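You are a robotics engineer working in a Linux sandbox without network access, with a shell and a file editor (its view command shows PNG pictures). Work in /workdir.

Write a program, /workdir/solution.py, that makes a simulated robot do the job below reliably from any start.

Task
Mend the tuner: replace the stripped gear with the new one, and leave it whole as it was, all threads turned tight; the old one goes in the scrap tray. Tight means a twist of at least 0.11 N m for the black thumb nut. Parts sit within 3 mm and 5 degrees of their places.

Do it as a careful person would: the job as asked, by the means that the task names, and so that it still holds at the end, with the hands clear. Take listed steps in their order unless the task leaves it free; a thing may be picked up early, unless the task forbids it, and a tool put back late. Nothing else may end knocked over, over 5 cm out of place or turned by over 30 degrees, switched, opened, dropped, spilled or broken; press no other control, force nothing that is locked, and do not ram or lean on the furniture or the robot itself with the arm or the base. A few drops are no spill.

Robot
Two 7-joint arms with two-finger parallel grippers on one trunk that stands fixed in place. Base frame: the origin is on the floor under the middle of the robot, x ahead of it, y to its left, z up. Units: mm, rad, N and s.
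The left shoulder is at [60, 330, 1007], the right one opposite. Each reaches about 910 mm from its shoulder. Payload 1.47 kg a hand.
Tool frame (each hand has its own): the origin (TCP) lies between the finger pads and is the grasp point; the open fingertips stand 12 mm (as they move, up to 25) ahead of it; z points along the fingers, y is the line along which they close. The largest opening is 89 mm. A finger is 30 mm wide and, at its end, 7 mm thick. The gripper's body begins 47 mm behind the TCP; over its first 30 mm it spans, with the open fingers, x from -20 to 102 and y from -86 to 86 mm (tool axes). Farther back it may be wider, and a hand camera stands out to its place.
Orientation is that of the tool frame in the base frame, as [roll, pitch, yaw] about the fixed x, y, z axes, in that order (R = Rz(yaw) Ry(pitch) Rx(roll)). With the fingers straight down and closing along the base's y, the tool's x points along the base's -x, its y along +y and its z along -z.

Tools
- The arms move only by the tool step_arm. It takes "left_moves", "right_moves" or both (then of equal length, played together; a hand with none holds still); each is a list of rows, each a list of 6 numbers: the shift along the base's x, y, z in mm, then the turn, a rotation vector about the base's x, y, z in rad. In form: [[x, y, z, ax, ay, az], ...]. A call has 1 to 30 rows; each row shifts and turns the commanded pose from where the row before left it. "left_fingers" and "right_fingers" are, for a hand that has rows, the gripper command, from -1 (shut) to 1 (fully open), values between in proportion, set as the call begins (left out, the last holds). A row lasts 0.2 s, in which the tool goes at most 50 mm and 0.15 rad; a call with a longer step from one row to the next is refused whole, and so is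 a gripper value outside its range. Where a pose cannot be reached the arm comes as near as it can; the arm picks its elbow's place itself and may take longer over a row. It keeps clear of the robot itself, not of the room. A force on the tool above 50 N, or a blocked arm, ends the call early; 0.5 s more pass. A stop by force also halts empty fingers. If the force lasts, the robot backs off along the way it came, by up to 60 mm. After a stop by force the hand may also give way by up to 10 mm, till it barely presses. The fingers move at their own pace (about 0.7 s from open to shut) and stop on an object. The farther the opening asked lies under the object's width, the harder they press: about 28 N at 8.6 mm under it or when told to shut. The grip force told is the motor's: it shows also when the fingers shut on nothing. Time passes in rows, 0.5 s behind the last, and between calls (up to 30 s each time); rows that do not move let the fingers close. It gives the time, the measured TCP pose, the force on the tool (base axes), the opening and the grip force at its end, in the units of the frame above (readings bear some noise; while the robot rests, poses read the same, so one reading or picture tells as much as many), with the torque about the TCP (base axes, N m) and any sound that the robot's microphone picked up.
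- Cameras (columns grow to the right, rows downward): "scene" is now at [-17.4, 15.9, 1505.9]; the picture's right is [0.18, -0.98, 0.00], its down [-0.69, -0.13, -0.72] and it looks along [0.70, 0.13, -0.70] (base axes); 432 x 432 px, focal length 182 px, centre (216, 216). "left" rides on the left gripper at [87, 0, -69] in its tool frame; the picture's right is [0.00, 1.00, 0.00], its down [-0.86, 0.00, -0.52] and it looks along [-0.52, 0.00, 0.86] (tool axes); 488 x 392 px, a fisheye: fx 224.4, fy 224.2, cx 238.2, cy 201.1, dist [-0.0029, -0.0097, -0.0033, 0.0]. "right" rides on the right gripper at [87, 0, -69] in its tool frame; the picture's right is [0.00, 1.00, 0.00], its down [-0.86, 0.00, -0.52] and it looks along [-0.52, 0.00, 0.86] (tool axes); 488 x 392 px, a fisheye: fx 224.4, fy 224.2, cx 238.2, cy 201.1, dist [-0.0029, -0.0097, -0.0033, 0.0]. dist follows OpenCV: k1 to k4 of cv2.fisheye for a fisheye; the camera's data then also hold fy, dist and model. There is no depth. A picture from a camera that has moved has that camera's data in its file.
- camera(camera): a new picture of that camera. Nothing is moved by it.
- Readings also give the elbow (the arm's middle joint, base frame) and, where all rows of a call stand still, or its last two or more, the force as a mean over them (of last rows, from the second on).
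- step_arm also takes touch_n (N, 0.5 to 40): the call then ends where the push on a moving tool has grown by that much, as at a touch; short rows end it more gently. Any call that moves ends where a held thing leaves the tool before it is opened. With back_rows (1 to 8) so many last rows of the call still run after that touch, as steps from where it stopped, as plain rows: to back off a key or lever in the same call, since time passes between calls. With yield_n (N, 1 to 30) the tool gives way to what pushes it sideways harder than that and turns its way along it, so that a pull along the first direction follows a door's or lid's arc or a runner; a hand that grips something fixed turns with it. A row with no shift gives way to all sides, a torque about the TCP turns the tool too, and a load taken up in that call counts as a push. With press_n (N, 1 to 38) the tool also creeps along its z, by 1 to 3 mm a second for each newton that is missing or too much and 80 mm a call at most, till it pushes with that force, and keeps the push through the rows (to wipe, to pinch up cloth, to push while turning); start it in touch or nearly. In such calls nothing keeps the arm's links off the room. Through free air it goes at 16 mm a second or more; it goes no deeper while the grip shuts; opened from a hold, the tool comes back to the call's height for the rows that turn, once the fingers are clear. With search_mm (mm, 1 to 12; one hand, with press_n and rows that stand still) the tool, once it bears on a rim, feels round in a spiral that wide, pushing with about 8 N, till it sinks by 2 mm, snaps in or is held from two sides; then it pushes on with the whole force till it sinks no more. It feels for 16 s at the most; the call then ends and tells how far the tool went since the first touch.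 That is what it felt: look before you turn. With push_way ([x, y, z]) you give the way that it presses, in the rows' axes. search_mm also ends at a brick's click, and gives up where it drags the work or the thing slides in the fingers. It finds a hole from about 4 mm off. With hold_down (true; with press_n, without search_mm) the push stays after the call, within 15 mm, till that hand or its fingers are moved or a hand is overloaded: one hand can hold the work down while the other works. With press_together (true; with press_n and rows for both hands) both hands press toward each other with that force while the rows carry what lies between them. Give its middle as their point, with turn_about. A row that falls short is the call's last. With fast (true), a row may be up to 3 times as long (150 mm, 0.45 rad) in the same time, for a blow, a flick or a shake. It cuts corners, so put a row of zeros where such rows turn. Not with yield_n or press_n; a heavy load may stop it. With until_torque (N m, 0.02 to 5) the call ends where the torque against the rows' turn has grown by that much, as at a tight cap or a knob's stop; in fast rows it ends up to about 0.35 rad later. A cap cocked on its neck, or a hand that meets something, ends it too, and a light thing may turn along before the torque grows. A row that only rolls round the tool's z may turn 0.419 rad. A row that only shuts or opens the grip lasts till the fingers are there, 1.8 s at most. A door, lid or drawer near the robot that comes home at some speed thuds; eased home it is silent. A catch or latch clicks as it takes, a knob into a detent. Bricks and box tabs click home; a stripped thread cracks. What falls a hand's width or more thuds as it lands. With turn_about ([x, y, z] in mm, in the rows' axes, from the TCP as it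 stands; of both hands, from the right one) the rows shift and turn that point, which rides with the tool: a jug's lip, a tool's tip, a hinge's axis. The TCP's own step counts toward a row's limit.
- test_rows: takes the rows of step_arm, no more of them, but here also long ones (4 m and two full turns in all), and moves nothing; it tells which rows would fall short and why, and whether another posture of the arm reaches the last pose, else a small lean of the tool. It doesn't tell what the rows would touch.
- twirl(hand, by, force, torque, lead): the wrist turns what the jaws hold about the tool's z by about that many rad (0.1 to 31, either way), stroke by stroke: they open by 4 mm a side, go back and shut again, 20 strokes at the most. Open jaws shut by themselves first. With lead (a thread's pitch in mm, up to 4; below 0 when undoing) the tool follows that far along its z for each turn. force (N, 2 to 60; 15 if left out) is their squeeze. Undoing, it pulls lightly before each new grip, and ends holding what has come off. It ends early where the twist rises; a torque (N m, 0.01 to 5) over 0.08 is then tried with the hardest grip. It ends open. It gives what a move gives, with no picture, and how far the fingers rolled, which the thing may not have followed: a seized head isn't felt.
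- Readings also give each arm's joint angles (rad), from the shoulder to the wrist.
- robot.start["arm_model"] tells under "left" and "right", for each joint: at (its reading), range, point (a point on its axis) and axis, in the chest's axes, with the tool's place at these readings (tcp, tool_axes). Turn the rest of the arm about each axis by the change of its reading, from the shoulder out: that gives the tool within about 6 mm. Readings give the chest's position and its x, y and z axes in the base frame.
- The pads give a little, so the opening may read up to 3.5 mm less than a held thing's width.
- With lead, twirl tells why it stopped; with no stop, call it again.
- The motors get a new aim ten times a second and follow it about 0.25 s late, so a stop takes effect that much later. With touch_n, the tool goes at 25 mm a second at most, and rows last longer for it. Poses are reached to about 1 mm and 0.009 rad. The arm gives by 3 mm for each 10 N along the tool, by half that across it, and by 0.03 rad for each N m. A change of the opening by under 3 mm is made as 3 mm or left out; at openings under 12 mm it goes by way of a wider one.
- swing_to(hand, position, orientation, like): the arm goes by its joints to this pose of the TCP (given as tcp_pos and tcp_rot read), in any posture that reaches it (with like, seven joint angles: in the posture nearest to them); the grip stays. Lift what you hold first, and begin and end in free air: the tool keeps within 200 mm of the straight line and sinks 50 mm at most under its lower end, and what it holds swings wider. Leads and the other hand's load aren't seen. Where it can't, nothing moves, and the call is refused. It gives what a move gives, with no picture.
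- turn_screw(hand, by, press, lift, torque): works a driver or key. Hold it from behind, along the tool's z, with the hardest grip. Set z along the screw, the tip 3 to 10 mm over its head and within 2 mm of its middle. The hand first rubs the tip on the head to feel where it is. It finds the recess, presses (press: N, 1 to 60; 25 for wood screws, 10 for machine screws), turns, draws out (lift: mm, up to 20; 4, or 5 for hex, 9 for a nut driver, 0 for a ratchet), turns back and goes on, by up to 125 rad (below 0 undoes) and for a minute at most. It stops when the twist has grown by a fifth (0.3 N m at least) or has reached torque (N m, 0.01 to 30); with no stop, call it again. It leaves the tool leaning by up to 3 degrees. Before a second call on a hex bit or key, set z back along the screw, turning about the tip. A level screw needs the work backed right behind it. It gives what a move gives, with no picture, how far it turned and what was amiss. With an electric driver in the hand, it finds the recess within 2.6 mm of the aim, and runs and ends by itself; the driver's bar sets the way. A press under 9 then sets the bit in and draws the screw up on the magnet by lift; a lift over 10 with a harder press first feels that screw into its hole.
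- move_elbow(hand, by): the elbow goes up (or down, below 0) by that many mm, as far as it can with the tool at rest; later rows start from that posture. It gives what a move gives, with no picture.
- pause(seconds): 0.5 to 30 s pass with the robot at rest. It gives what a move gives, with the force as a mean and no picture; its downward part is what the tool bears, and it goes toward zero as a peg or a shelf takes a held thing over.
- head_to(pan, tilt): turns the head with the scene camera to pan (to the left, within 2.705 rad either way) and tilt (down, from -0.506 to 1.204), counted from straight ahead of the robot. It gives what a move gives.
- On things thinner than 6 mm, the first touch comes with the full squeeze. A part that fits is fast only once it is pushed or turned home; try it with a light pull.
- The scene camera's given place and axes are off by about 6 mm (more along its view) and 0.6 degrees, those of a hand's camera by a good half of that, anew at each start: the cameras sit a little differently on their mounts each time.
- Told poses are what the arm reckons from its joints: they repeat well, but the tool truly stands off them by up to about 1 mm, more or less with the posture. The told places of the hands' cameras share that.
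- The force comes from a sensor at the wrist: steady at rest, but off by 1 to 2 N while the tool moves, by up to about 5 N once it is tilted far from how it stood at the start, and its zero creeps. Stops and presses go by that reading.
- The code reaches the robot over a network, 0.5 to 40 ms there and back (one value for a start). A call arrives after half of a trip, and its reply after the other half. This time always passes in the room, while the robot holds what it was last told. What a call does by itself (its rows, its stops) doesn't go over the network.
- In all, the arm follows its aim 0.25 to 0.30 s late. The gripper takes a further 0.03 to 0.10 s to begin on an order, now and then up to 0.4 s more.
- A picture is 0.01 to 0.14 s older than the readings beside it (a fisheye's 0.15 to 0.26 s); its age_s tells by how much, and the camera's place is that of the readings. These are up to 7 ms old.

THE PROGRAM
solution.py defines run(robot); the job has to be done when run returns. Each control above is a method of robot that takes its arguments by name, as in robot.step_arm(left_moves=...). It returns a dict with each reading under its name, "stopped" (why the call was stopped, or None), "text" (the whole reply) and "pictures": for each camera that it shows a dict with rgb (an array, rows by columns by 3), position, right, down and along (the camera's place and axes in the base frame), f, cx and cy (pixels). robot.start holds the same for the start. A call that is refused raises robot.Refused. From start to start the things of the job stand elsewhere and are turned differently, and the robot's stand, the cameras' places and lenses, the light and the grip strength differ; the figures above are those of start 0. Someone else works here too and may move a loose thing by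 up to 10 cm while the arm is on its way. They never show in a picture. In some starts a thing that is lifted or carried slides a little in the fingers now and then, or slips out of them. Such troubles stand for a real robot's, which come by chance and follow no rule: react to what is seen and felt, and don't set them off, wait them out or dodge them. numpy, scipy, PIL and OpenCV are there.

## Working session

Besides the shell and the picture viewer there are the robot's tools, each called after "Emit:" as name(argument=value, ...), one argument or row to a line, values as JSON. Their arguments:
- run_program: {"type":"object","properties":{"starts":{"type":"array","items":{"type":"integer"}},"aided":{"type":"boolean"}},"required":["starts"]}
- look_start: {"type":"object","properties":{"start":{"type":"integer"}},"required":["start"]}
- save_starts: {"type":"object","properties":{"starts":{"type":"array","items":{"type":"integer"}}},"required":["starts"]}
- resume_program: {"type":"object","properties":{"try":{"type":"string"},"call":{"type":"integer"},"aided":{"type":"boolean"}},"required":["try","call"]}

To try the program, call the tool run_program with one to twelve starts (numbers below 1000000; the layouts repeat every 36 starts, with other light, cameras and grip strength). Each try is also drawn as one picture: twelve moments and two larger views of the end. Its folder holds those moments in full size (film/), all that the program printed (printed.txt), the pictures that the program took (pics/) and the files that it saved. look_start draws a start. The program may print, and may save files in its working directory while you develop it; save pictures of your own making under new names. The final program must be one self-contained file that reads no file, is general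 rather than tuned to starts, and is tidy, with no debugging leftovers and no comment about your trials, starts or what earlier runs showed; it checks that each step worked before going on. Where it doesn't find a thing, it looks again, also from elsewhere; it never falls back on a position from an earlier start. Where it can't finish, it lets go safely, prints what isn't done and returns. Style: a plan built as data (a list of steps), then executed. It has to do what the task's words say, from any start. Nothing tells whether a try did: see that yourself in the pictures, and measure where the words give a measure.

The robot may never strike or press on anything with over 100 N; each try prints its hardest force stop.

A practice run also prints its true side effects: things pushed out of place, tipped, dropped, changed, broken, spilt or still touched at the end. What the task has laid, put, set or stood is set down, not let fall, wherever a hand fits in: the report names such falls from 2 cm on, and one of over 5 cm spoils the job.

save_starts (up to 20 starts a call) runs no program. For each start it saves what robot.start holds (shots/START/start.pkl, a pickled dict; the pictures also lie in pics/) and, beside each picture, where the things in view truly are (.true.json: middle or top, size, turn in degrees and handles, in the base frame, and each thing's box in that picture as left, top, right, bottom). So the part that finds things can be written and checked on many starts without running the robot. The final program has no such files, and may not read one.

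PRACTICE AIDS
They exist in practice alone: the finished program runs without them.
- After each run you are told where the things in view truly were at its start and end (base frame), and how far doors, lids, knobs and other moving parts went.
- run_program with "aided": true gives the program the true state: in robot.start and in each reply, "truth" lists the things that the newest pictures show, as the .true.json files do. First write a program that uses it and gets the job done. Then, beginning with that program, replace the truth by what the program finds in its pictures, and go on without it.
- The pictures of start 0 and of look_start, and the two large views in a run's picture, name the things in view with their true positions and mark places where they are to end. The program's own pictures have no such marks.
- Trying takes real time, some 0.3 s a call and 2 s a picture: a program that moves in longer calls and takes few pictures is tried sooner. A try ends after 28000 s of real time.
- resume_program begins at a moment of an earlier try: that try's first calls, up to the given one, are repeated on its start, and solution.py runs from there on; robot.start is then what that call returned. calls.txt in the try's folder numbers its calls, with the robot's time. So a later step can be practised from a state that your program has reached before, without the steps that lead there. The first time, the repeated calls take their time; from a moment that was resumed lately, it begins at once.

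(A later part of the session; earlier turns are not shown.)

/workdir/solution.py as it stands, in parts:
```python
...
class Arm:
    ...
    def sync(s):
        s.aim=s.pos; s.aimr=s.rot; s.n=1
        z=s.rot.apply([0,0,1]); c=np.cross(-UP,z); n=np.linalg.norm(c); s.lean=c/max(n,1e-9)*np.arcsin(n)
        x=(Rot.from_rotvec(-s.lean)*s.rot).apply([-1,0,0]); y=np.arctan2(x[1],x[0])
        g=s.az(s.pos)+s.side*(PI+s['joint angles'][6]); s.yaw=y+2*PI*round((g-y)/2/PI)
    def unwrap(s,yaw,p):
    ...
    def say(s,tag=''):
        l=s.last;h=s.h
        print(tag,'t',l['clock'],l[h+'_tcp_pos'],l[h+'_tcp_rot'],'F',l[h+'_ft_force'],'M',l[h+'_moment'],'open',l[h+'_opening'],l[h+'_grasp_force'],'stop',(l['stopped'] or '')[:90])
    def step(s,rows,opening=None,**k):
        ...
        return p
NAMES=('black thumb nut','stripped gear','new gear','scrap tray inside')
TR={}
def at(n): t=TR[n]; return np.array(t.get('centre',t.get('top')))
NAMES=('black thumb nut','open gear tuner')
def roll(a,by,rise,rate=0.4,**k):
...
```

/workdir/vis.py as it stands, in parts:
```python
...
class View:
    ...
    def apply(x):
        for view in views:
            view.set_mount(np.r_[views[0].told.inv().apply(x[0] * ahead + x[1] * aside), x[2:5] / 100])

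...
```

```bash
cd /workdir; cat > p1_vision.py <<'EOF'
"""Mends the tuner: thumb nut off, stripped gear into the scrap tray, new gear on, nut on and tight.

Lengths are in mm and angles in rad, in the base frame. One hand does the work, guided by its own camera.
"""
import itertools
from dataclasses import dataclass

import cv2
import numpy as np
from scipy import ndimage, optimize
from scipy.spatial.transform import Rotation as Rot

PI = np.pi
UP = np.array([0.0, 0.0, 1.0])

# Heights of the tuner in its block, and of the tray, over the bench.
PLATE_TOP, GEAR_SEAT, NUT_SEAT, NUT_CATCH, STUD_TOP = 37.0, 40.0, 50.0, 55.0, 57.0
TRAY_FLOOR, TRAY_RIM = 4.0, 22.0
TRAY_SIZE = np.array([90.0, 120.0])
TEETH, TOOTH_DEPTH, HUB_HEIGHT = 20, 2.0, 2.0
HOLE_TO_TEETH = 0.035       # from the middle of a tooth gap to the normal of the square hole's side
LEAD = 0.8 / (2 * PI)       # the nut's travel per rad
THREAD = 6 * 2 * PI         # the nut's turn from first catch to seat
TIGHT = 0.16                # N m; the task asks for 0.11 at least

# The gripper and the arm.
FINGER_AHEAD, SHUT_FINGER_AHEAD = 23.8, 22.9
FINGER_WIDTH, FINGER_THICKNESS = 30.0, 7.0
WIDE, SHUT = 89.0, 0.0
CAMERA_OUT = 87.0
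WRIST_BEHIND, WRIST_REACH = 247.0, 712.0
WRIST_ROLL = (0.55, 5.75)   # the hand's yaw, counted from the line from its shoulder
TIP_GAP = 1.5               # left between the fingertips and what lies under them
CARRY = 88.0                # TCP height over the bench at which a held part clears the stud


class Trouble(Exception):
    """A step did not go as it should."""


def require(condition, trouble):
    if not condition:
        raise Trouble(trouble)


# ---------------------------------------------------------------- geometry

def heading(yaw):
    return np.array([np.cos(yaw), np.sin(yaw), 0.0])


def level(point, z):
    return np.array([point[0], point[1], z], float)


def apart(a, b):
    """Level distance."""
    return np.linalg.norm((np.asarray(a) - b)[..., :2], axis=-1)


def wrap(angle, period=2 * PI):
    return (angle + period / 2) % period - period / 2


def along_across(points, origin, yaw):
    return (points - origin) @ heading(yaw), (points - origin) @ heading(yaw + PI / 2)


def posed(yaw, lean=0.0):
    """A turn by lean about the y axis and then by yaw about the vertical."""
    return Rot.from_euler("ZY", [yaw, lean])


def attitude(yaw, lean=0.0):
    """The tool pointing down, its camera behind the yaw's heading; lean swings the fingers to that side."""
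    return posed(yaw, lean + PI)


def lattice(centre, half, pitch):
    """A level square of points; the first index runs along x."""
    steps = np.arange(-round(half / pitch), round(half / pitch) + 1) * pitch
    return centre + steps[:, None, None] * heading(0) + steps[None, :, None] * heading(PI / 2)


def ramp(values, low, high):
    return np.clip((values - low) / (high - low), 0, 1)


def blur(image, sigma):
    return cv2.GaussianBlur(np.asarray(image, np.float32), (0, 0), sigma)


def ring_mean(values, inner, outer, pitch):
    off = apart(lattice(np.zeros(3), outer, pitch), np.zeros(3))
    kernel = ((off >= inner) & (off <= outer)).astype(np.float32)
    return cv2.filter2D(np.asarray(values, np.float32), -1, kernel / kernel.sum(), borderType=cv2.BORDER_CONSTANT)


def peak(values):
    """Index of the greatest value, to a fraction of a step."""
    index = np.array(np.unravel_index(np.argmax(values), values.shape))
    fine = index.astype(float)
    for axis, step in enumerate(np.eye(values.ndim, dtype=int)):
        if 0 < index[axis] < values.shape[axis] - 1:
            a, b, c = (values[tuple(index + k * step)] for k in (-1, 0, 1))
            fine[axis] += 0.5 * (a - c) / min(a - 2 * b + c, -1e-9)
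    return fine


def best_places(scores, points, least, spacing):
    """The points at which scores has a local maximum of least or more, the best first."""
    tops = (scores == ndimage.maximum_filter(scores, spacing)) & (scores >= least)
    return list(points[tops][np.argsort(-scores[tops])])


def climb(score, start, steps):
    """The values near start at which score is greatest, and that score."""
    start, steps = np.array(start, float), np.array(steps, float)
    simplex = np.vstack([np.zeros(len(start)), np.eye(len(start))])
    best = optimize.minimize(lambda x: -score(start + x * steps), simplex[0], method="Nelder-Mead",
                             options=dict(initial_simplex=simplex, xatol=0.05, fatol=1e-3))
    return start + best.x * steps, -best.fun


# ---------------------------------------------------------------- pictures

class View:
    """One picture and its camera. The mount holds the camera's error: shift, turn and share of focal length."""

    def __init__(self, picture, mount=np.zeros(7)):
        self.picture = picture
        self.rgb = np.asarray(picture["rgb"], np.float32)
        self.fisheye = picture.get("model") == "fisheye"
        self.middle = np.array([picture["cx"], picture["cy"]])
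        self.told = Rot.from_matrix(np.array([picture[axis] for axis in ("right", "down", "along")]).T)
        self.set_mount(mount)
        colours = self.rgb[self.shows(np.indices(self.rgb.shape[1::-1]).T)]
        light = colours.sum(-1)
        low, high = np.percentile(light, [80, 95])
        self.white = np.median(colours[(light >= low) & (light <= high)], axis=0) + 1

    def set_mount(self, mount):
        self.position = np.array(self.picture["position"]) + self.told.apply(np.array(mount[:3]))
        self.axes = (self.told * Rot.from_rotvec(np.array(mount[3:6]))).as_matrix()
        self.focal = np.array([self.picture["f"], self.picture.get("fy", self.picture["f"])]) * (1 + mount[6])

    def bend(self, angle):
        return 1 + sum(k * angle ** (2 * i + 2) for i, k in enumerate(self.picture["dist"]))

    def project(self, points):
        local = (points - self.position) @ self.axes
        if not self.fisheye:
            return self.middle + self.focal * local[..., :2] / np.maximum(local[..., 2:], 1e-3)
        off = np.linalg.norm(local[..., :2], axis=-1, keepdims=True) + 1e-9
        angle = np.minimum(np.arctan2(off, local[..., 2:]), 1.5)
        return self.middle + self.focal * angle * self.bend(angle) * local[..., :2] / off

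    def on_level(self, pixels, z):
        """Where the rays through these pixels of a hand's camera meet the height z."""
        flat = (pixels - self.middle) / self.focal
        off = np.linalg.norm(flat, axis=-1, keepdims=True) + 1e-9
        angle = off
        for _ in range(4):
            angle = off / self.bend(angle)
        rays = np.concatenate([np.sin(angle) * flat / off, np.cos(angle)], -1) @ self.axes.T
        return self.position + rays * (z - self.position[2]) / rays[..., 2:]

    def shows(self, pixels):
        """Which pixels show the room, and not the lens's rim or the open gripper."""
        inside = ((pixels > 1) & (pixels < np.array(self.rgb.shape[1::-1]) - 2)).all(-1)
        if self.fisheye:
            across, down = np.moveaxis((pixels - self.middle) / self.focal, -1, 0)
            fingers = (down > 0.08) & (abs(across) > 0.26) & (abs(across) < 0.45 + 1.3 * down)
            inside &= (np.hypot(across, down) < 1.0) & (down < 0.52) & ~fingers
        return inside

    def shades(self, points):
        """Red, green and blue at a grid of points, as shares of the bench's, and where they are seen."""
        pixels = self.project(points).astype(np.float32)
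        colour = cv2.remap(self.rgb, pixels, None, cv2.INTER_CUBIC, borderMode=cv2.BORDER_REPLICATE)
        return np.moveaxis(np.clip(colour, 0, 255) / self.white, -1, 0), self.shows(pixels)

    def bare(self, points):
        """Where the bare bench is seen, lit or in shadow."""
        rgb, seen = self.shades(points)
        red, green, blue = (blur(channel, 1) for channel in rgb)
        return seen & (green > 0.35) & (red < 1.25 * green) & (red > 0.85 * green) & (blue > 0.7 * green)


def find_bench_height(views, centre, heights):
    """The height at which the views, laid flat, look most alike."""
    scores = np.zeros(len(heights))
    for k, z in enumerate(heights):
        laid = [view.shades(lattice(level(centre, z), 320, 4)) for view in views]
        laid = [(blur(np.minimum(rgb[2], 1), 0.7) - blur(np.minimum(rgb[2], 1), 4), seen) for rgb, seen in laid]
        for (a, seen_a), (b, seen_b) in itertools.combinations(laid, 2):
            both = seen_a & seen_b
            scores[k] += (a * b)[both].sum() / np.sqrt(((a * a)[both].sum() + 10) * ((b * b)[both].sum() + 10))
    return np.interp(peak(scores)[0], np.arange(len(heights)), heights)


def grain_matches(views, centre, reach, pitch=0.7, half=15):
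    """Pairs of pixels that show the same bit of the bench's grain: view, view, pixel, pixel."""
    points = lattice(centre, 220, pitch)
    grains, masks = [], []
    for view in views:
        (_, green, blue), _ = view.shades(points)
        grain = np.log(green + blue + 0.1)
        grains.append(blur(grain, 1) - blur(grain, 4))
        steep = apart(points, view.position) < 1.3 * (view.position[2] - centre[2])
        masks.append(ndimage.minimum_filter(ndimage.median_filter(view.bare(points), 5) & steep, 2 * half + 7))
    span = half + int(reach / pitch)
    found = []
    for i, j in itertools.combinations(range(len(views)), 2):
        for r, c in itertools.product(range(span, len(points) - span, half + 5), repeat=2):
            if masks[i][r, c] and masks[j][r, c]:
                score = cv2.matchTemplate(grains[j][r - span:r + span + 1, c - span:c + span + 1],
                                          grains[i][r - half:r + half + 1, c - half:c + half + 1], cv2.TM_CCOEFF_NORMED)
                if score.max() > 0.55:
                    shift = np.append(peak(score) - (span - half), 0) * pitch
                    found.append((i, j, *views[i].project(points[r, c]), *views[j].project(points[r, c] + shift)))
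    return np.array(found).reshape(-1, 6)


def calibrate(views, centre, mount, reaches):
    """The mount with which all views agree on the grain of a bench at centre's height."""
    unit = np.array([1, 1, 1, 0.01, 0.01, 0.01, 0.01])
    leeway = np.r_[30, 30, 30, 3, 3, 3, 1, np.ones(3 * len(views))]

    def misfit(x):
        ends = np.zeros((2, len(found), 3))
        for k, view in enumerate(views):
            view.set_mount(x[:7] * unit)
            view.position += x[7 + 3 * k:10 + 3 * k]
            for side in range(2):
                rows = found[:, side] == k
                ends[side, rows] = view.on_level(found[rows, 2 + 2 * side:4 + 2 * side], centre[2])
        return (ends[0] - ends[1])[:, :2]

    def weighted(x):
        return np.r_[(misfit(x) * weights[:, None]).ravel(), 0.5 * x / leeway]

    for reach in reaches:
        for view in views:
            view.set_mount(mount)
        found = grain_matches(views, centre, reach)
        require(len(found) >= 60, "the bench shows too little grain to calibrate the camera")
        x = np.r_[mount / unit, np.zeros(3 * len(views))]
        weights = np.ones(len(found))
        for scale in (reach / 4, reach / 8, 0.6, 0.4):
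            error = np.linalg.norm(misfit(x), axis=1)
            weights = 1 / (1 + (error / max(scale, np.percentile(error, 30))) ** 2)
            x = optimize.least_squares(weighted, x).x
        require(np.median(np.linalg.norm(misfit(x), axis=1)) < 0.6, "the views disagree on the bench's grain")
        mount = x[:7] * unit
    for view in views:
        view.set_mount(mount)
    return mount


# ---------------------------------------------------------------- the tuner and the tray

def tuner_guesses(views, centre, half=380, pitch=2.5):
    """Places that show a dark middle on a bright plate on a brown block, the likeliest first."""
    total = 0
    for view in views:
        (top_red, _, _), _ = view.shades(lattice(centre + NUT_SEAT * UP, half, pitch))
        (red, green, blue), seen = view.shades(lattice(centre + PLATE_TOP * UP, half, pitch))
        brown = ramp(red / (blue + 0.05), 1.15, 1.5) * ramp(red, 0.15, 0.3) * ramp(green / (blue + 0.05), 0.9, 1.1)
        dark = ring_mean(ramp(top_red, 0.75, 0.45), 0, 9, pitch)
        bright = ring_mean(ramp(blue, 0.45, 0.8) * (1 - brown), 14, 24, pitch)
        alone = ring_mean(view.bare(lattice(centre + 20 * UP, half, pitch)), 70, 90, pitch)
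        total = total + dark * bright * alone * ring_mean(brown * seen, 29, 37, pitch) ** 2
    return best_places(total, lattice(centre, half, pitch), 0.005, 31)


def off_plate(a, b):
    """Distance outside the plate's edge; a runs from the stud toward the worm, b along the worm."""
    a, b = abs(a - 3.5) - 20, abs(b) - 20
    return np.hypot(np.maximum(a, 0), np.maximum(b, 0)) + np.minimum(np.maximum(a, b), 0) - 4


def whole_tuner(a, b):
    worm = (abs(a - 20) < 5) & (abs(b) < 11)
    shaft = (abs(a - 20) < 2.5) & (b < -12)
    return ((off_plate(a, b) < 0) & (np.hypot(a, b) > 14) & ~worm) | shaft


def plate_edge(a, b):
    off = off_plate(a, b)
    return -off * np.exp(-off ** 2 / 2) * ((a < 11) | ((a > 25.5) & (abs(b) < 12)))


def match_pattern(view, stud, pattern, reach, yaws, pitch, size=32):
    """Stud and yaw at which a light-and-dark pattern at the plate's height fits best, and how well."""
    (_, _, blue), _ = view.shades(lattice(stud + PLATE_TOP * UP, size + reach, pitch))
    offsets = lattice(np.zeros(3), size, pitch)
    scores = np.array([cv2.matchTemplate(blue.astype(np.float32), blur(pattern(*along_across(offsets, 0, yaw)), 0.7),
                                         cv2.TM_CCOEFF_NORMED) for yaw in yaws])
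    turn, *shift = peak(scores)
    place = stud + np.append(np.array(shift) - (scores.shape[1] - 1) / 2, 0) * pitch
    return place, np.interp(turn, np.arange(len(yaws)), yaws), scores.max()


def match_tuner(view, guess):
    return match_pattern(view, guess, whole_tuner, 60, np.arange(-PI, PI, PI / 36), 1.0)


def match_plate(view, stud, yaw):
    return match_pattern(view, stud, plate_edge, 7, yaw + np.linspace(-0.12, 0.12, 17), 0.25)


def tuner_heights(a, b):
    """How high the tuner and its block stand over the bench, without gear and nut."""
    boxes = [(0, 0, 54, 40, 9.0), (0, 0, 37, 40, PLATE_TOP), (20, 0, 7, 25, NUT_SEAT), (20, -38, 4, 16, NUT_SEAT),
             (20, -66, 14, 17, NUT_SEAT), (0, 0, 4, 4, STUD_TOP)]
    return np.max([top * ((abs(a - a0) < da) & (abs(b - b0) < db)) for a0, b0, da, db, top in boxes], axis=0)


def find_tray(views, centre, half=380, pitch=2.0):
    """The red tray's middle and the heading of its short side, or None."""
    points = lattice(centre + (TRAY_RIM - 4) * UP, half, pitch)
    votes, counts = 0, 0.3
    for view in views:
        (red, green, blue), seen = view.shades(points)
        votes += seen * (red > 0.15) * ramp(red / (green + 0.03), 1.7, 2.1) * ramp(green / (blue + 0.02), 1.35, 1.15)
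        counts += seen
    red = ndimage.binary_closing(votes / counts > 0.3, iterations=3)
    trays = []
    for outline in cv2.findContours(red.astype(np.uint8), cv2.RETR_EXTERNAL, cv2.CHAIN_APPROX_SIMPLE)[0]:
        corners = cv2.boxPoints(cv2.minAreaRect(outline))[:, ::-1] * pitch
        sides = sorted((corners[1] - corners[0], corners[2] - corners[1]), key=np.linalg.norm)
        misfit = abs(np.linalg.norm(sides, axis=1) - TRAY_SIZE).sum()
        if misfit < 30 and cv2.contourArea(outline) * pitch ** 2 > 0.6 * TRAY_SIZE.prod():
            trays.append((misfit, level(points[0, 0, :2] + corners.mean(0), centre[2]), np.arctan2(*sides[0][::-1])))
    return min(trays, key=lambda tray: tray[0])[1:] if trays else None


# ---------------------------------------------------------------- the loose parts

def black(red, green, blue):
    return ramp(red, 0.5, 0.35) * ramp(red - blue, 0.12, 0.06) * ramp(green - red, 0.08, 0.04)


def dark_brown(red, green, blue):
    return ramp(red, 0.68, 0.55) * ramp(red / (blue + 0.03), 1.2, 1.5) * ramp(green / (red + 0.02), 0.4, 0.5) \
        * ramp(green / (red + 0.02), 0.85, 0.75)


def brass(red, green, blue):
    return ramp(green / (blue + 0.03), 1.25, 1.7) * ramp(green / (red + 0.02), 0.62, 0.75) * ramp(red / (green + 0.02), 0.85, 0.95)


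@dataclass(frozen=True)
class Part:
    name: str
    width: float
    height: float
    colour: callable
    toothed: bool

    def slices(self, swell=0.0):
        """The part's outline at nine heights, about its middle."""
        turn = np.linspace(0, 2 * PI, 6 * TEETH, endpoint=False)
        gaps = ramp(np.cos(TEETH * (turn + HOLE_TO_TEETH)), -0.6, 0.6)
        radius = self.width / 2 + swell - self.toothed * TOOTH_DEPTH * gaps
        heights = np.linspace(0, self.height - self.toothed * HUB_HEIGHT, 9) - self.height / 2
        return np.stack(np.broadcast_arrays(radius * np.cos(turn), radius * np.sin(turn), heights[:, None]), -1)

    def under(self, tilt):
        """How far the part reaches under its middle."""
        return self.width / 2 * abs(np.sin(tilt)) + self.height / 2 * abs(np.cos(tilt))


NUT = Part("thumb nut", 18.0, 8.0, black, False)
OLD_GEAR = Part("stripped gear", 28.0, 10.0, dark_brown, True)
NEW_GEAR = Part("new gear", 28.0, 10.0, brass, True)


@dataclass
class Pose:
    """How a part lies: flat with a side of its hole toward yaw, or with its axis tilted toward yaw."""
    middle: np.ndarray
    yaw: float
    tilt: float
    fit: float


class Outline:
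    """Tells how well a part's outline explains the edges in one view."""

    def __init__(self, view, part, near):
        self.view, self.part = view, part
        half = int((part.width / 2 + 16) * view.focal[0] / np.linalg.norm(near - view.position)) + 4
        middle = view.project(near).round()
        self.size, self.corner = 2 * half + 1, middle - half
        self.colour = cv2.getRectSubPix(view.rgb, (self.size, self.size), tuple(middle))
        self.mean = blur(self.colour, 2)
        self.spread = (blur(self.colour ** 2, 2) - self.mean ** 2).sum(-1) + 60
        self.likeness = part.colour(*np.moveaxis(self.colour / view.white, -1, 0))

    def cover(self, middle, turn, swell):
        canvas = np.zeros((4 * self.size, 4 * self.size), np.uint8)
        pixels = (self.view.project(self.part.slices(swell) @ turn.as_matrix().T + middle) - self.corner) * 4 + 1.5
        for outline in (pixels * 16).round().astype(np.int32):
            cv2.fillPoly(canvas, [outline], 255, shift=4)
        return blur(cv2.resize(canvas, (self.size, self.size), interpolation=cv2.INTER_AREA), 0.7) / 255

    def score(self, middle, turn, swell=-0.2):
        cover = self.cover(middle, turn, np.clip(swell, -0.8, 0.5))
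        mean = blur(cover, 2)
        spread = blur(cover ** 2, 2) - mean ** 2
        joint = blur(self.colour * cover[..., None], 2) - self.mean * mean[..., None]
        return ((joint ** 2).sum(-1) / self.spread).sum() / (spread.sum() + 1)

    def overlap(self, middle, turn):
        cover = self.cover(middle, turn, 0)
        return 2 * (cover * self.likeness).sum() / (cover.sum() + self.likeness.sum() + 1)


def part_guesses(view, part, centre, half=300, pitch=1.5):
    """Places at centre's height that show a spot of the part's colour and size, the likeliest first."""
    points = lattice(centre, half, pitch)
    rgb, seen = view.shades(points)
    likeness = part.colour(*rgb)
    radius = part.width / 2
    score = ring_mean(likeness * seen, 0, radius - 1, pitch) - ring_mean(likeness, radius + 5, radius + 11, pitch)
    return best_places(score, points, 0.3, 15)


def fit_flat(views, part, near):
    """The pose of a part that lies flat with its middle at near's height; a gear's yaw is that of a tooth gap."""
    outlines = [Outline(view, part, near) for view in views]

    def score(x):
        return np.mean([outline.score(level(x, near[2]), posed(x[2]), x[3]) for outline in outlines])

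    x = max(((*point[:2], 0, -0.2) for point in lattice(near, 4.5, 1.5).reshape(-1, 3)), key=score)
    if part.toothed:
        x = max(((*point[:2], yaw, -0.2) for point in lattice(level(x, 0), 1, 1).reshape(-1, 3)
                 for yaw in np.arange(6) * 2 * PI / TEETH / 6), key=score)
    x, fit = climb(score, x, (0.7, 0.7, 0.04, -0.3))
    return Pose(level(x, near[2]), x[2], 0.0, fit)


def fit_tilted(views, part, near):
    """The pose of a part that may lie in any way."""
    outlines = [Outline(view, part, near) for view in views]

    def score(x):
        return np.mean([outline.score(x[:3], posed(x[3], x[4]) * posed(x[5])) for outline in outlines])

    def overlap(x):
        return np.mean([outline.overlap(x[:3], posed(x[3], x[4])) for outline in outlines])

    turns = [(yaw, tilt) for tilt in (0.5, 1.0, PI / 2) for yaw in np.arange(12) * PI / 6]
    starts = sorted(((*near, *turn) for turn in turns), key=overlap)[-3:]
    fits = []
    for start in starts:
        x, _ = climb(overlap, start, (2, 2, 3, 0.3, 0.3))
        x = max(((*x, spin) for spin in np.arange(6) * 2 * PI / TEETH / 6), key=score)
        fits.append(climb(score, x, (0.7, 0.7, 1, 0.1, 0.1, 0.04)))
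    x, fit = max(fits, key=lambda found: found[1])
    return Pose(x[:3], x[3], wrap(x[4], PI), fit)


def hole_yaw(views, part, pose):
    """Of the tooth gaps of a gear that lies flat, one that a side of its square hole faces."""
    turn = np.linspace(0, 2 * PI, 80, endpoint=False)
    rings = np.array([4.4, 4.8, 5.2, 6.8])[:, None, None] * np.array([heading(angle) for angle in turn])
    wave = 0
    for view in views:
        rgb, _ = view.shades(pose.middle + part.height / 2 * UP + rings)
        unlike_hub = np.linalg.norm(rgb[:, :3] - np.median(rgb[:, 3], axis=1)[:, None, None], axis=0).mean(0)
        wave -= (unlike_hub * np.exp(4j * turn)).mean()
    seen = np.angle(wave) / 4
    return seen + wrap(pose.yaw - seen, 2 * PI / TEETH)


def find_part(views, part, guess):
    """The pose of the part that the first view shows at guess, on the bench or above it."""
    pixel = views[0].project(guess)
    ray = np.array([views[0].on_level(pixel, guess[2] + rise) for rise in np.arange(0, 62, 2.0)])
    disc = lattice(np.zeros(3), part.width / 2 + 3, 1.5)
    weight = np.where(apart(disc, np.zeros(3)) < part.width / 2, 1, -0.5)
    near = max(ray, key=lambda point: sum((part.colour(*view.shades(point + disc)[0]) * weight).sum() for view in views))
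    if near[2] < guess[2] + 7:
        pose = fit_flat(views, part, guess)
    else:
        pose = fit_flat(views, part, near)
    outlines = [Outline(view, part, pose.middle) for view in views]
    x, fit = climb(lambda x: np.mean([outline.score(x[:3], posed(x[3]), x[4]) for outline in outlines]),
                   (*pose.middle, pose.yaw, -0.2), (0.5, 0.5, 2, 0.03, -0.3))
    if abs(x[2] - guess[2]) > 2.5:
        pose = Pose(x[:3], x[3], 0.0, fit)
    if pose.fit < 0.6:
        tilted = fit_tilted(views, part, near)
        if tilted.fit > pose.fit + 0.05 and abs(tilted.tilt) > 0.15:
            return tilted
    if part.toothed:
        pose.yaw = hole_yaw(views, part, pose)
    return pose
EOF
python - <<'EOF'
import sys; sys.path.insert(0,'/workdir')
from p1_vision import *
print(attitude(0).as_matrix().round(2), attitude(0.3,0.2).apply([0,0,1]))
EOF
cat > t_f.py <<'EOF'
from p1_vision import *; from geo import L; import glob,time,pickle
np.set_printoptions(suppress=True,linewidth=150,precision=2)
for s in (1,4,6):
    P=lambda n:L(glob.glob(f'runs/011_start{s}/*_{n}.pkl')[0])
    D=[P(n) for n in ('cal0','cal1','cal2','top','survey')]; views=[View(d['pic']) for d in D]
    t=time.time(); c=level(D[0]['pos'],860)
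    print(s,'h',find_bench_height(views,c,np.arange(800,930,4.)),tuner_guesses(views,c)[:2],find_tray(views,c),D[0]['known']['scrap tray']['centre'],time.time()-t)
    m=calibrate(views,c,np.zeros(7),(24,4)); print(m*[1,1,1,100,100,100,100],time.time()-t)
    for part,n,names in ((NEW_GEAR,'new gear',('far_new','near_new')),(NUT,'black thumb nut',('far_bla','near_bla')),(NEW_GEAR,'new gear',('cal0','top')),(OLD_GEAR,'stripped gear',('old_left','old_left')),(OLD_GEAR,'stripped gear',('top_old','nut_left'))):
        vs=[View(P(k)['pic'],m) for k in names]; tr=P(names[0])['known'][n]; tc=np.array(tr['centre']); t=time.time()
        g=part_guesses(vs[0],part,level(tc,860+part.height/2))
        print('  ',n,names,[(q-tc)[:2].round().tolist() for q in g[:4]],end=' ')
        if g:
            p=find_part(vs,part,g[0]); print(p.middle-tc,f"yaw {np.degrees(wrap(p.yaw-np.radians(tr['yaw']),PI/2)):.1f} tilt {p.tilt:.2f} fit {p.fit:.2f} {time.time()-t:.1f}s",end='')
        print()
EOF
python t_f.py
```

```text
[[-1.  0.  0.]
 [ 0.  1.  0.]
 [-0.  0. -1.]] [-0.18979606 -0.0587108  -0.98006658]
1 h 870.4107288208588 [array([565.8, -45.5, 860. ]), array([798.3, -75.5, 860. ])] (array([683.3, 100.5, 860. ]), np.float32(0.7853981)) [686.0, 102.0, 871.0] 0.8938913345336914
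[ 0.33 -4.61 -1.16 -0.23 -0.5   0.05  0.3 ] 3.425370693206787
   new gear ('far_new', 'near_new') [[2.0, 0.0]] [0.81 0.99 0.  ] yaw -0.3 tilt 0.00 fit 0.65 0.3s
   black thumb nut ('far_bla', 'near_bla') [[0.0, 0.0], [-74.0, -10.0], [-10.0, -75.0], [122.0, -243.0]] [-0.74 -1.18 -3.67] yaw -8.8 tilt 0.00 fit 0.55 0.8s
   new gear ('cal0', 'top') [[2.0, 2.0]] [1.15 1.72 0.  ] yaw -0.0 tilt 0.00 fit 0.87 0.2s
   stripped gear ('old_left', 'old_left') [[0.0, 0.0], [165.0, -288.0], [218.0, -198.0], [279.0, -46.0]] [ 0.25  0.31 -4.  ] yaw -0.6 tilt 0.00 fit 0.65 0.3s
   stripped gear ('top_old', 'nut_left') [[-8.0, -6.0], [-38.0, 21.0], [0.0, 44.0], [-54.0, -15.0]] [-0.12 -0.2  -1.78] yaw -0.9 tilt 0.00 fit 0.68 0.6s
4 h 858.5638828259464 [array([530.4, -77.9, 860. ]), array([ 722.9, -165.4,  860. ])] (array([598.74,  52.5 , 860.  ]), np.float32(0.8685391)) [600.0, 57.0, 871.0] 0.8654582500457764
[-2.27  1.83  2.39 -0.15  0.54 -0.43  0.49] 3.186945676803589
   new gear ('far_new', 'near_new') [[0.0, 0.0], [27.0, 150.0]] [0.29 0.17 0.  ] yaw -0.6 tilt 0.00 fit 0.52 1.0s
   black thumb nut ('far_bla', 'near_bla') [[-2.0, -2.0], [-2.0, 0.0], [0.0, 0.0], [-66.0, -6.0]] [0.18 0.26 0.  ] yaw -29.5 tilt 0.00 fit 0.89 0.2s
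   new gear ('cal0', 'top') [[3.0, 0.0]] [2.15 0.24 0.  ] yaw -1.3 tilt 0.00 fit 0.61 0.3s
   stripped gear ('old_left', 'old_left') [[-2.0, -3.0], [-46.0, -84.0], [192.0, -290.0], [-72.0, -152.0]] [-0.47 -1.95 -4.  ] yaw -1.2 tilt 0.00 fit 0.70 0.3s
   stripped gear ('top_old', 'nut_left') [[-4.0, -6.0], [-34.0, 21.0], [-56.0, -12.0], [-118.0, -48.0]] [-0.09 -0.71 -1.81] yaw -0.4 tilt 0.00 fit 0.64 0.5s
6 h 862.3054905942108 [array([492.5, -42.3, 860. ]), array([710. , -67.3, 860. ])] (array([ 373.64, -131.6 ,  860.  ]), np.float32(1.487655)) [373.0, -134.0, 871.0] 0.8951995372772217
[-1.44 -1.53  3.77 -0.73  0.21 -0.44  0.18] 3.164229393005371
   new gear ('far_new', 'near_new') [[-2.0, 2.0]] [-0.94  1.14  0.  ] yaw 0.2 tilt 0.00 fit 0.76 0.3s
   black thumb nut ('far_bla', 'near_bla') [[-2.0, -2.0], [0.0, 0.0], [-93.0, -132.0], [-70.0, -8.0]] [ 0.14 -0.24  0.  ] yaw -31.7 tilt 0.00 fit 0.54 0.8s
   new gear ('cal0', 'top') [[-3.0, 2.0]] [-1.94  2.12  0.  ] yaw 1.8 tilt 0.00 fit 0.42 0.7s
   stripped gear ('old_left', 'old_left') [[-2.0, -3.0], [112.0, 50.0], [74.0, 88.0]] [-1.2  -1.64 -4.  ] yaw -0.6 tilt 0.00 fit 0.67 0.3s
   stripped gear ('top_old', 'nut_left') [[-6.0, -4.0], [-38.0, 21.0], [0.0, 45.0], [-56.0, -14.0]] [-0.84  0.76 -0.63] yaw -0.4 tilt 0.00 fit 0.45 1.0s
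```

```bash
cd /workdir; python - <<'EOF'
s=open('p1_vision.py').read()
s=s.replace('''    tops = (scores == ndimage.maximum_filter(scores, spacing)) & (scores >= least)
    return list(points[tops][np.argsort(-scores[tops])])''','''    scores = blur(scores, 1)
    tops = (scores == ndimage.maximum_filter(scores, spacing)) & (scores >= least)
    return list(points[tops][np.argsort(-scores[tops])])''')
s=s.replace('''    def __init__(self, picture, mount=np.zeros(7)):
        self.picture = picture''','''    def __init__(self, picture, mount=np.zeros(7), opening=WIDE):
        self.picture, self.opening = picture, opening''')
s=s.replace('''            fingers = (down > 0.08) & (abs(across) > 0.26) & (abs(across) < 0.45 + 1.3 * down)
''','''            past_pads = abs(across) - self.opening / 270
            fingers = (down > 0.05) & (past_pads > -0.07) & (past_pads < 0.12 + 1.3 * down)
''').replace("and not the lens's rim or the open gripper","and not the lens's rim or the gripper")
open('p1_vision.py','w').write(s)
EOF
cat > p2_job.py <<'EOF'


# ---------------------------------------------------------------- an arm

class Hand:
    """One arm. It keeps track of the commanded pose, since rows count from that one."""

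    def __init__(self, robot, name):
        self.robot, self.name = robot, name
        self.side = 1 if name == "left" else -1
        self.shoulder = np.array([60.0, 330.0 * self.side, 1007.0])
        self.mount = np.zeros(7)
        self.reply = robot.start
        self.adopt_measured_pose()

    def reading(self, key):
        return np.array(self.reply[f"{self.name}_{key}"])

    @property
    def position(self):
        return self.reading("tcp_pos")

    @property
    def turn(self):
        return Rot.from_euler("xyz", self.reading("tcp_rot"))

    @property
    def opening(self):
        return float(self.reading("opening"))

    def measured_angles(self):
        yaw, lean, _ = (self.turn * attitude(0).inv()).as_euler("ZYX")
        rough = self.bearing(self.position) + self.side * (PI + self.reading("joint angles")[6])
        return rough + wrap(yaw - rough), lean

    def adopt_measured_pose(self):
        self.aim, self.aim_turn, self.arrivals = self.position, self.turn, 1
        self.yaw, self.lean = self.measured_angles()

    def bearing(self, point):
        return np.arctan2(*(point - self.shoulder)[1::-1])

    def yaw_range(self, point):
        return sorted(self.bearing(point) + self.side * roll for roll in WRIST_ROLL)

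    def yaws_like(self, yaw, period, point):
        low, high = self.yaw_range(point)
        return list(np.arange(low + (yaw - low) % period, high, period))

    def facing_back(self, point):
        """The yaw at which the camera is on the far side of the fingers."""
        return self.bearing(point) + self.side * PI

    def reaches(self, point, yaw=0.0, lean=0.0):
        return np.linalg.norm(point - WRIST_BEHIND * attitude(yaw, lean).apply(UP) - self.shoulder) < WRIST_REACH

    def lean_to_reach(self, point, yaw):
        """The least lean at which the hand gets to the point, or None."""
        leans = sorted(np.arange(-16, 17) * 0.05, key=abs)
        return next((lean for lean in leans if self.reaches(point, yaw, lean)), None)

    def pulled_in(self, point):
        """The nearest point toward the shoulder that the upright hand gets to."""
        steps = (point - back * heading(self.bearing(point)) for back in range(0, 600, 5))
        return next(filter(self.reaches, steps))

    def step(self, rows, opening=None, **options):
        """Plays the rows; tells whether they ran to their end."""
        options[f"{self.name}_moves"] = np.array(rows, float).tolist()
        if opening is not None:
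            options[f"{self.name}_fingers"] = 2 * opening / WIDE - 1
        self.reply = self.robot.step_arm(**options)
        stopped = self.reply["stopped"]
        if stopped or "press_n" in options:
            self.adopt_measured_pose()
        require("left the tool" not in (stopped or ""), "the part slipped out of the fingers")
        return not stopped

    def move(self, point, yaw=None, lean=0.0, opening=None, stride=40.0, **options):
        """A straight move, stride mm a row at most; tells whether it ran to its end."""
        yaw = self.yaw if yaw is None else yaw
        shift, turn = point - self.aim, self.aim_turn
        count = int(max(np.linalg.norm(shift) / stride, (abs(yaw - self.yaw) + abs(lean - self.lean)) / 0.13)) + 1
        rows = []
        for share in np.arange(1, count + 1) / count:
            before, turn = turn, attitude(self.yaw + share * (yaw - self.yaw), self.lean + share * (lean - self.lean))
            rows.append(np.r_[shift / count, (turn * before.inv()).as_rotvec()])
        rows += [np.zeros(6)] * 2
        if not all(self.step(rows[k:k + 30], opening, **options) for k in range(0, len(rows), 30)):
            return False
        if np.linalg.norm(self.position - point) > 4:
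            self.adopt_measured_pose()
            return False
        self.arrivals += 1
        gain = max(0.15, 1 / self.arrivals)
        self.aim = point + gain * (self.position - point)
        self.aim_turn = Rot.from_rotvec(gain * (self.turn * turn.inv()).as_rotvec()) * turn
        self.yaw, self.lean = yaw, lean
        return True

    def go(self, point, yaw=None, lean=0.0, opening=None, stride=40.0):
        require(self.move(point, yaw, lean, opening, stride), "the hand did not get where it was sent")

    def lower(self, z, stride, touch):
        """Goes down to z or until it touches something; tells whether it did."""
        return not self.move(level(self.aim, z), self.yaw, self.lean, stride=stride, touch_n=touch)

    def roll(self, by, rise=0.0, rate=0.4, **options):
        """Rolls the upright hand by rate rad a row at most; tells whether it ran to its end."""
        count = int(abs(by) / rate) + 1
        for first in range(0, count, 30):
            rows = min(30, count - first)
            if not self.step([[0, 0, rise / count, 0, 0, by / count]] * rows, **options):
                return False
            self.aim = self.aim + rise * rows / count * UP
            self.aim_turn = posed(by * rows / count) * self.aim_turn
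            self.yaw += by * rows / count
        return True

    def set_opening(self, opening):
        self.step([np.zeros(6)], opening)

    def holds(self, part):
        return part.width - 4.5 < self.opening < part.width + 1.5 and self.reading("grasp_force") > 8

    def look(self):
        self.reply = self.robot.camera(camera=self.name)
        return View(self.reply["pictures"][self.name], self.mount, self.opening)


def tips_under(lean):
    """How far the lowest corner of the fingertips lies under the TCP."""
    return FINGER_AHEAD * np.cos(lean) + FINGER_WIDTH / 2 * abs(np.sin(lean))


def room_under_hand(along, across, opening):
    """How high a thing may stand over the fingertips at these places under the hand."""
    past_pads = abs(across) - opening / 2
    fingers = np.interp(past_pads, [FINGER_THICKNESS + 3, 20, 50], [0, 35, 70])
    body = np.where((along > -125) & (along < 50) & (abs(across) < 75), 70, 1000)
    return np.where((abs(along) < FINGER_WIDTH / 2 + 3) & (past_pads > -5) & (past_pads < 50), fingers, body)


# ---------------------------------------------------------------- the job

@dataclass
class Grip:
    """A part in the fingers: its middle in the tool frame, and its tilt and twist against the upright hand."""
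    part: Part
    offset: np.ndarray
    tilt: float = 0.0
    twist: float = 0.0
    true: bool = False      # held as it must be to go onto the stud


class Job:
    def __init__(self, robot):
        self.robot = robot
        self.hands = [Hand(robot, "left"), Hand(robot, "right")]
        self.hand = None
        self.searches = 0
        self.stud = None        # its foot, at the bench's height
        self.worm_yaw = None
        self.tray = None        # middle and yaw
        self.drill = np.zeros((0, 3))
        self.survey = []
        self.last_seen = {}
        self.grip = None
        self.undone = 0.0       # the nut's turn from its seat
        self.twist_zero = 0.0

    @property
    def bench(self):
        return self.stud[2]

    @property
    def work_yaw(self):
        """The yaw at which the fingers close along the worm, with the camera away from it if the wrist allows."""
        return min(self.hand.yaws_like(self.worm_yaw, PI, self.stud), key=lambda yaw: abs(wrap(yaw - self.worm_yaw)))

    @property
    def gear_shift(self):
        """Where along the tool's x a gear is held so that the fingers clear the worm."""
        return -4.5 * np.sign(np.cos(self.work_yaw - self.worm_yaw))

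    # ---- moving about and looking

    def carry_height(self, lean=0.0):
        return self.bench + CARRY + 20 * abs(lean)

    def rise(self):
        hand = self.hand
        if hand.aim[2] < self.carry_height(hand.lean) - 2:
            hand.go(level(hand.aim, self.carry_height(hand.lean)), hand.yaw, hand.lean, stride=15)

    def travel(self, point, yaw, lean=0.0, opening=None):
        """Up, and across to a place over the point."""
        self.rise()
        self.hand.go(level(point, max(point[2], self.carry_height(lean))), yaw, lean, opening)

    def look_down_at(self, point, height=CARRY, aside=0.0, swing=0.0):
        """A picture from over the point, the hand being nearer to the robot than the camera."""
        hand = self.hand
        yaw = hand.facing_back(point)
        place = level(point, self.bench + height) + (CAMERA_OUT + 10) * heading(yaw) + aside * heading(yaw + PI / 2)
        lean = None if swing else hand.lean_to_reach(place + 20 * UP, yaw)
        if lean is None:
            place, lean = hand.pulled_in(place), 0.0
        self.travel(place, yaw + swing, lean, None if self.grip else WIDE)
        return hand.look()

    def look_from_two_sides(self, point, height=CARRY):
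        side = np.sign((self.hand.aim - point) @ heading(self.hand.facing_back(point) + PI / 2)) or 1
        return [self.look_down_at(point, height, aside) for aside in (40 * side, -40 * side)]

    def looks_around(self, point):
        """Pictures from ever farther off, for a thing that is not where it was."""
        for centre in (point, self.stud):
            for swing in (0.0, 1.5, -1.5):
                yield self.look_down_at(centre, 190, swing=swing)
        for turn in np.arange(4) * PI / 2:
            centre = self.stud + 130 * heading(self.worm_yaw + turn)
            yield self.look_down_at(centre, 150)

    def heights(self, points, views):
        """How high things stand over the bench at a grid of points; what is unknown counts as a low block."""
        heights = np.where(np.any([view.bare(points) for view in views], axis=0), 0.0, 30.0)
        if self.tray:
            inset = (TRAY_SIZE / 2 - abs(np.stack(along_across(points, *self.tray), -1))).min(-1)
            heights = np.where((inset > 0) & (heights > 0), np.where(inset > 7, TRAY_FLOOR, TRAY_RIM), heights)
        tuner = tuner_heights(*along_across(points, self.stud, self.worm_yaw))
        heights = np.where(tuner > 0, tuner, heights)
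        if len(self.drill):
            heights[spatial.KDTree(self.drill).query(points, distance_upper_bound=20)[0] < 20] = 200
        return heights

    def free_spot(self, room):
        """A spot of bare bench near the tuner with that much room round it if there is one, and its room."""
        points = lattice(self.stud, 200, 2.0)
        taken = ndimage.binary_opening(self.heights(points, self.survey) > 0, iterations=2)
        for part, place in self.last_seen.items():
            if not (self.grip and self.grip.part is part):
                taken |= apart(points, place) < part.width / 2 + 5
        clear = ndimage.distance_transform_edt(np.pad(~taken, 1))[1:-1, 1:-1] * 2.0
        clear[apart(points, self.hand.shoulder) > 660] = 0
        worth = 10 * np.minimum(clear, room) - apart(points, self.stud)
        best = np.unravel_index(np.argmax(worth), worth.shape)
        require(clear[best] > 25, "there is no free spot on the bench")
        return points[best], clear[best]

    def measure_tuner(self):
        """Looks straight down at the plate, which has some play in its block."""
        self.travel(self.stud + (CAMERA_OUT - 7) * heading(self.work_yaw), self.work_yaw)
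        view = self.hand.look()
        stud, yaw, fit = match_plate(view, self.stud, self.worm_yaw)
        require(fit > 0.22, "the tuner does not sit in its block as it did")
        self.stud, self.worm_yaw = stud, yaw
        return view

    def find_tray(self):
        last = self.tray[0] if self.tray else self.stud
        for view in itertools.chain([self.look_down_at(last, 110)], self.looks_around(last)):
            tray = find_tray([view], last)
            if tray:
                self.tray = tray
                return
        raise Trouble("the scrap tray is nowhere to be seen")

    def find(self, part):
        """The part's pose, and the two views that show it."""
        last = level(self.last_seen.get(part, self.stud), self.bench + part.height / 2)
        tried = []

        def guesses(view, within):
            places = [place for place in part_guesses(view, part, last) if apart(place, last) < within]
            return [place for place in places if apart(place, self.hand.shoulder) < 880][:3]

        def look_closely(place):
            views = self.look_from_two_sides(place)
            near = [guess for guess in guesses(views[1], 500) if apart(guess, place) < 50]
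            poses = [find_part(views[::-1], part, guess) for guess in near]
            poses = [pose for pose in poses if pose.fit > 0.42 and not self.is_fixture(part, pose)]
            return (max(poses, key=lambda pose: pose.fit), views) if poses else None

        def places():
            yield last
            yield from guesses(self.hand.look(), 150)
            for view in self.looks_around(last):
                yield from guesses(view, 400)

        for place in places():
            if len(tried) < 10 and not any(apart(place, other) < 25 for other in tried):
                tried.append(place)
                found = look_closely(place)
                if found:
                    self.last_seen[part] = found[0].middle
                    return found
        raise Trouble(f"the {part.name} is nowhere to be seen")

    def is_fixture(self, part, pose):
        """Whether what was taken for the part is the black worm."""
        return part is NUT and np.linalg.norm(pose.middle - self.stud - 20 * heading(self.worm_yaw) - 45 * UP) < 7

    # ---- picking up and setting down

    def choose_grip(self, part, pose, views):
        """Yaw, lean and shift along the tool's x of the grip that best clears all else, and if it is a true one."""
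        hand = self.hand
        points = lattice(level(pose.middle, self.bench), 140, 2.0)
        over_tips = self.heights(points, views + self.survey[:0]) + self.bench - pose.middle[2] + part.under(pose.tilt) - TIP_GAP
        over_tips[apart(points, pose.middle) < part.width / 2 + 3] = 0
        true_shift = self.gear_shift if part.toothed else 0.0
        grips = []
        for yaw in hand.yaws_like(pose.yaw, PI if pose.tilt else 2 * PI / TEETH, pose.middle):
            lean = hand.lean_to_reach(level(pose.middle, self.carry_height(0.3)), yaw)
            if lean is None:
                continue
            for shift in [-9.0 * np.sign(lean)] if lean else [true_shift, 9.0, -9.0]:
                square = not part.toothed or abs(wrap(yaw - pose.yaw, PI / 2)) < 0.01
                true = square and shift == true_shift and not lean and not pose.tilt
                room = room_under_hand(*along_across(points, pose.middle + shift * heading(yaw), yaw), part.width + 14)
                clash = np.minimum(np.maximum(over_tips - room, 0), 10).sum() / 100
                grips.append((clash + 3 * (not true) + 10 * abs(lean) + 0.2 * abs(yaw - self.work_yaw), yaw, lean, shift, true))
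        require(grips, f"the {part.name} is out of reach")
        return min(grips)[1:]

    def take(self, part, pose, yaw, lean, shift, true):
        hand = self.hand
        turn = attitude(yaw, lean)
        low_corner = min(turn.apply([side * FINGER_WIDTH / 2 - shift, 0, 0])[2] for side in (-1, 1))
        depth = min((part.under(pose.tilt) + low_corner - TIP_GAP) / np.cos(lean), 8)
        offset = np.array([shift, 0, FINGER_AHEAD - depth])
        place = pose.middle - turn.apply(offset)
        self.travel(place, yaw, lean, part.width + 14)
        hand.go(place + (part.under(pose.tilt) + 18) * UP, yaw, lean)
        if not pose.tilt:
            again = fit_flat([hand.look()], part, pose.middle)
            require(again.fit > 0.35 and apart(again.middle, pose.middle) < 4, f"the {part.name} has moved")
            place = again.middle - turn.apply(offset)
        hand.move(place, yaw, lean, stride=5, touch_n=4)
        require(hand.position[2] < place[2] + 2.5, "the fingers met something on their way down")
        hand.set_opening(SHUT)
        require(hand.holds(part), f"the fingers missed the {part.name}")
        self.grip = Grip(part, offset, pose.tilt * np.cos(pose.yaw - yaw) - lean, 0.0, true)
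        if true:
            self.grip.offset, self.grip.twist = self.seen_in_hand(hand.look(), hand.turn.inv().apply(pose.middle - hand.position)[2])
        self.rise()

    def seen_in_hand(self, view, depth):
        """Offset and twist of the part in the upright hand, if its middle is depth ahead of the TCP."""
        hand, grip = self.hand, self.grip
        require(hand.holds(grip.part), f"the {grip.part.name} is no longer in the fingers")
        pose = fit_flat([view], grip.part, hand.position + hand.turn.apply(level(grip.offset, depth)))
        twist = wrap(pose.yaw - hand.measured_angles()[0], 2 * PI / TEETH) * grip.part.toothed
        return hand.turn.inv().apply(pose.middle - hand.position), twist

    def resting_place(self, spot, yaw, lean):
        """Where the TCP is when the held part, or a fingertip, rests on a surface at spot."""
        middle = attitude(yaw, lean).apply(self.grip.offset)
        return spot - level(middle, min(middle[2] - self.grip.part.under(self.grip.tilt + lean), -tips_under(lean)))

    def set_down(self, spot, yaw, lean):
        hand, part = self.hand, self.grip.part
        place = self.resting_place(spot, yaw, lean)
        self.travel(place, yaw, lean)
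        hand.go(place + 32 * UP, yaw, lean, stride=15)
        touched = hand.lower(place[2] + 8, 5, 4) or hand.lower(place[2] - 7, 1, 2)
        require(hand.holds(part), f"the {part.name} is no longer in the fingers")
        require(touched and hand.position[2] < place[2] + 7, "the place for the part is not as it looked")
        self.release()
        self.rise()

    def release(self):
        hand = self.hand
        if self.grip:
            self.last_seen[self.grip.part] = hand.position + hand.turn.apply(self.grip.offset)
        self.grip = None
        hand.set_opening(min(hand.opening + 12, WIDE))

    def lay_on_bench(self):
        """Sets the held part down on a free spot, as flat as the hand can."""
        lean = float(np.clip(-self.grip.tilt, -0.7, 0.8))
        spot, _ = self.free_spot(38 + 40 * abs(lean))
        self.set_down(spot, self.hand.facing_back(spot) if lean else self.hand.yaw, lean)

    def pick_up(self, part):
        pose, views = self.find(part)
        self.take(part, pose, *self.choose_grip(part, pose, views))

    def fetch(self, part):
        """Ends with the part in a true grip; one that lies badly or far off is first laid on a free spot."""
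        for _ in range(4):
            if self.grip:
                self.lay_on_bench()
            self.pick_up(part)
            if self.grip.true:
                return
        raise Trouble(f"found no good grip on the {part.name}")

    # ---- work at the stud

    def lower_onto_stud(self, lowest, touch):
        """Lowers the held part over the stud; gives its bottom's height at a touch, or None."""
        hand, grip = self.hand, self.grip
        offset, twist = self.seen_in_hand(self.measure_tuner(), grip.offset[2])
        grip.offset, grip.twist = (grip.offset + offset) / 2, (grip.twist + twist) / 2
        yaw = self.work_yaw - grip.twist
        seat = self.stud - attitude(yaw).apply(grip.offset) + grip.part.height / 2 * UP
        self.travel(seat, yaw)
        self.seen_in_hand(hand.look(), grip.offset[2])
        touched = not hand.move(seat + (STUD_TOP + 1) * UP, yaw, stride=1.5, touch_n=touch)
        touched = touched or hand.lower(seat[2] + lowest, 0.7, touch)
        return self.held_bottom() if touched else None

    def held_bottom(self):
        return (self.hand.position + self.hand.turn.apply(self.grip.offset))[2] - self.grip.part.height / 2 - self.bench

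    def feel_for_hole(self, press, search):
        self.hand.step([np.zeros(6)] * 10, press_n=press, search_mm=search)
        return self.held_bottom()

    def nut_grip_place(self):
        return self.stud + (NUT_SEAT + 2 + FINGER_AHEAD + LEAD * np.clip(self.undone, 0, THREAD)) * UP

    def grip_nut(self, yaw):
        """A new grip on the nut on its stud."""
        hand = self.hand
        hand.roll(yaw - hand.yaw)
        require(hand.move(self.nut_grip_place(), yaw, stride=4, touch_n=6), "the fingers met something beside the nut")
        self.twist_zero = hand.reading("moment")[2]
        hand.set_opening(SHUT)
        require(hand.holds(NUT), "the fingers missed the nut on the stud")

    def turn_nut(self, amount, rate, **options):
        """Turns the gripped nut along its thread, undoing if amount is above 0; tells whether nothing stopped it."""
        hand = self.hand
        way = int(np.sign(amount))
        first, last = hand.yaw_range(self.stud)[::way]
        while way * amount > 0.005:
            if way * (last - hand.yaw) < min(0.1, way * amount):
                hand.set_opening(NUT.width + 9)
                self.grip_nut(first)
            by = way * min(way * amount, way * (last - hand.yaw))
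            before = hand.yaw
            free = hand.roll(by, LEAD * by + 0.04 * max(by, 0), rate, **options)
            self.undone += hand.yaw - before
            amount -= by
            if not free:
                return False
        return True

    def nut_lifts_free(self):
        """Lifts a little, and sees whether the plate stays where it is."""
        hand = self.hand
        hand.go(hand.aim, hand.yaw)
        start = hand.aim
        before, _, _ = match_plate(hand.look(), self.stud, self.worm_yaw)
        for lift in (3, 6):
            hand.go(start + lift * UP, stride=1.5)
            after, _, _ = match_plate(hand.look(), self.stud, self.worm_yaw)
            if (after - before) @ heading(hand.yaw) < -0.33 * lift:
                hand.go(start, stride=1)
                return False
        return True

    def twist(self):
        return abs(self.hand.reading("moment")[2] - self.twist_zero)

    def wind_up(self):
        """Turns on in small steps while the twist grows; tells whether it got to TIGHT."""
        for steps in range(25):
            self.hand.step([np.zeros(6)])
            if self.twist() >= TIGHT:
                return True
            if steps >= 5 and self.twist() < 0.05:
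                return False
            self.turn_nut(-0.025, 0.03)
        return False

    # ---- the steps

    def find_tuner(self):
        shift = np.array([25.0, -35.0, -15.0]) * self.searches
        if self.searches:
            self.robot.head_to(pan=self.robot.start["head pan, tilt"][0] + 0.3 * (-1) ** self.searches, tilt=0.8)
        self.searches += 1
        for hand in self.hands:
            place = np.array([330.0, 210.0, 1170.0]) + shift
            hand.go(place * [1, hand.side, 1], hand.side * 0.05, -0.4, WIDE)
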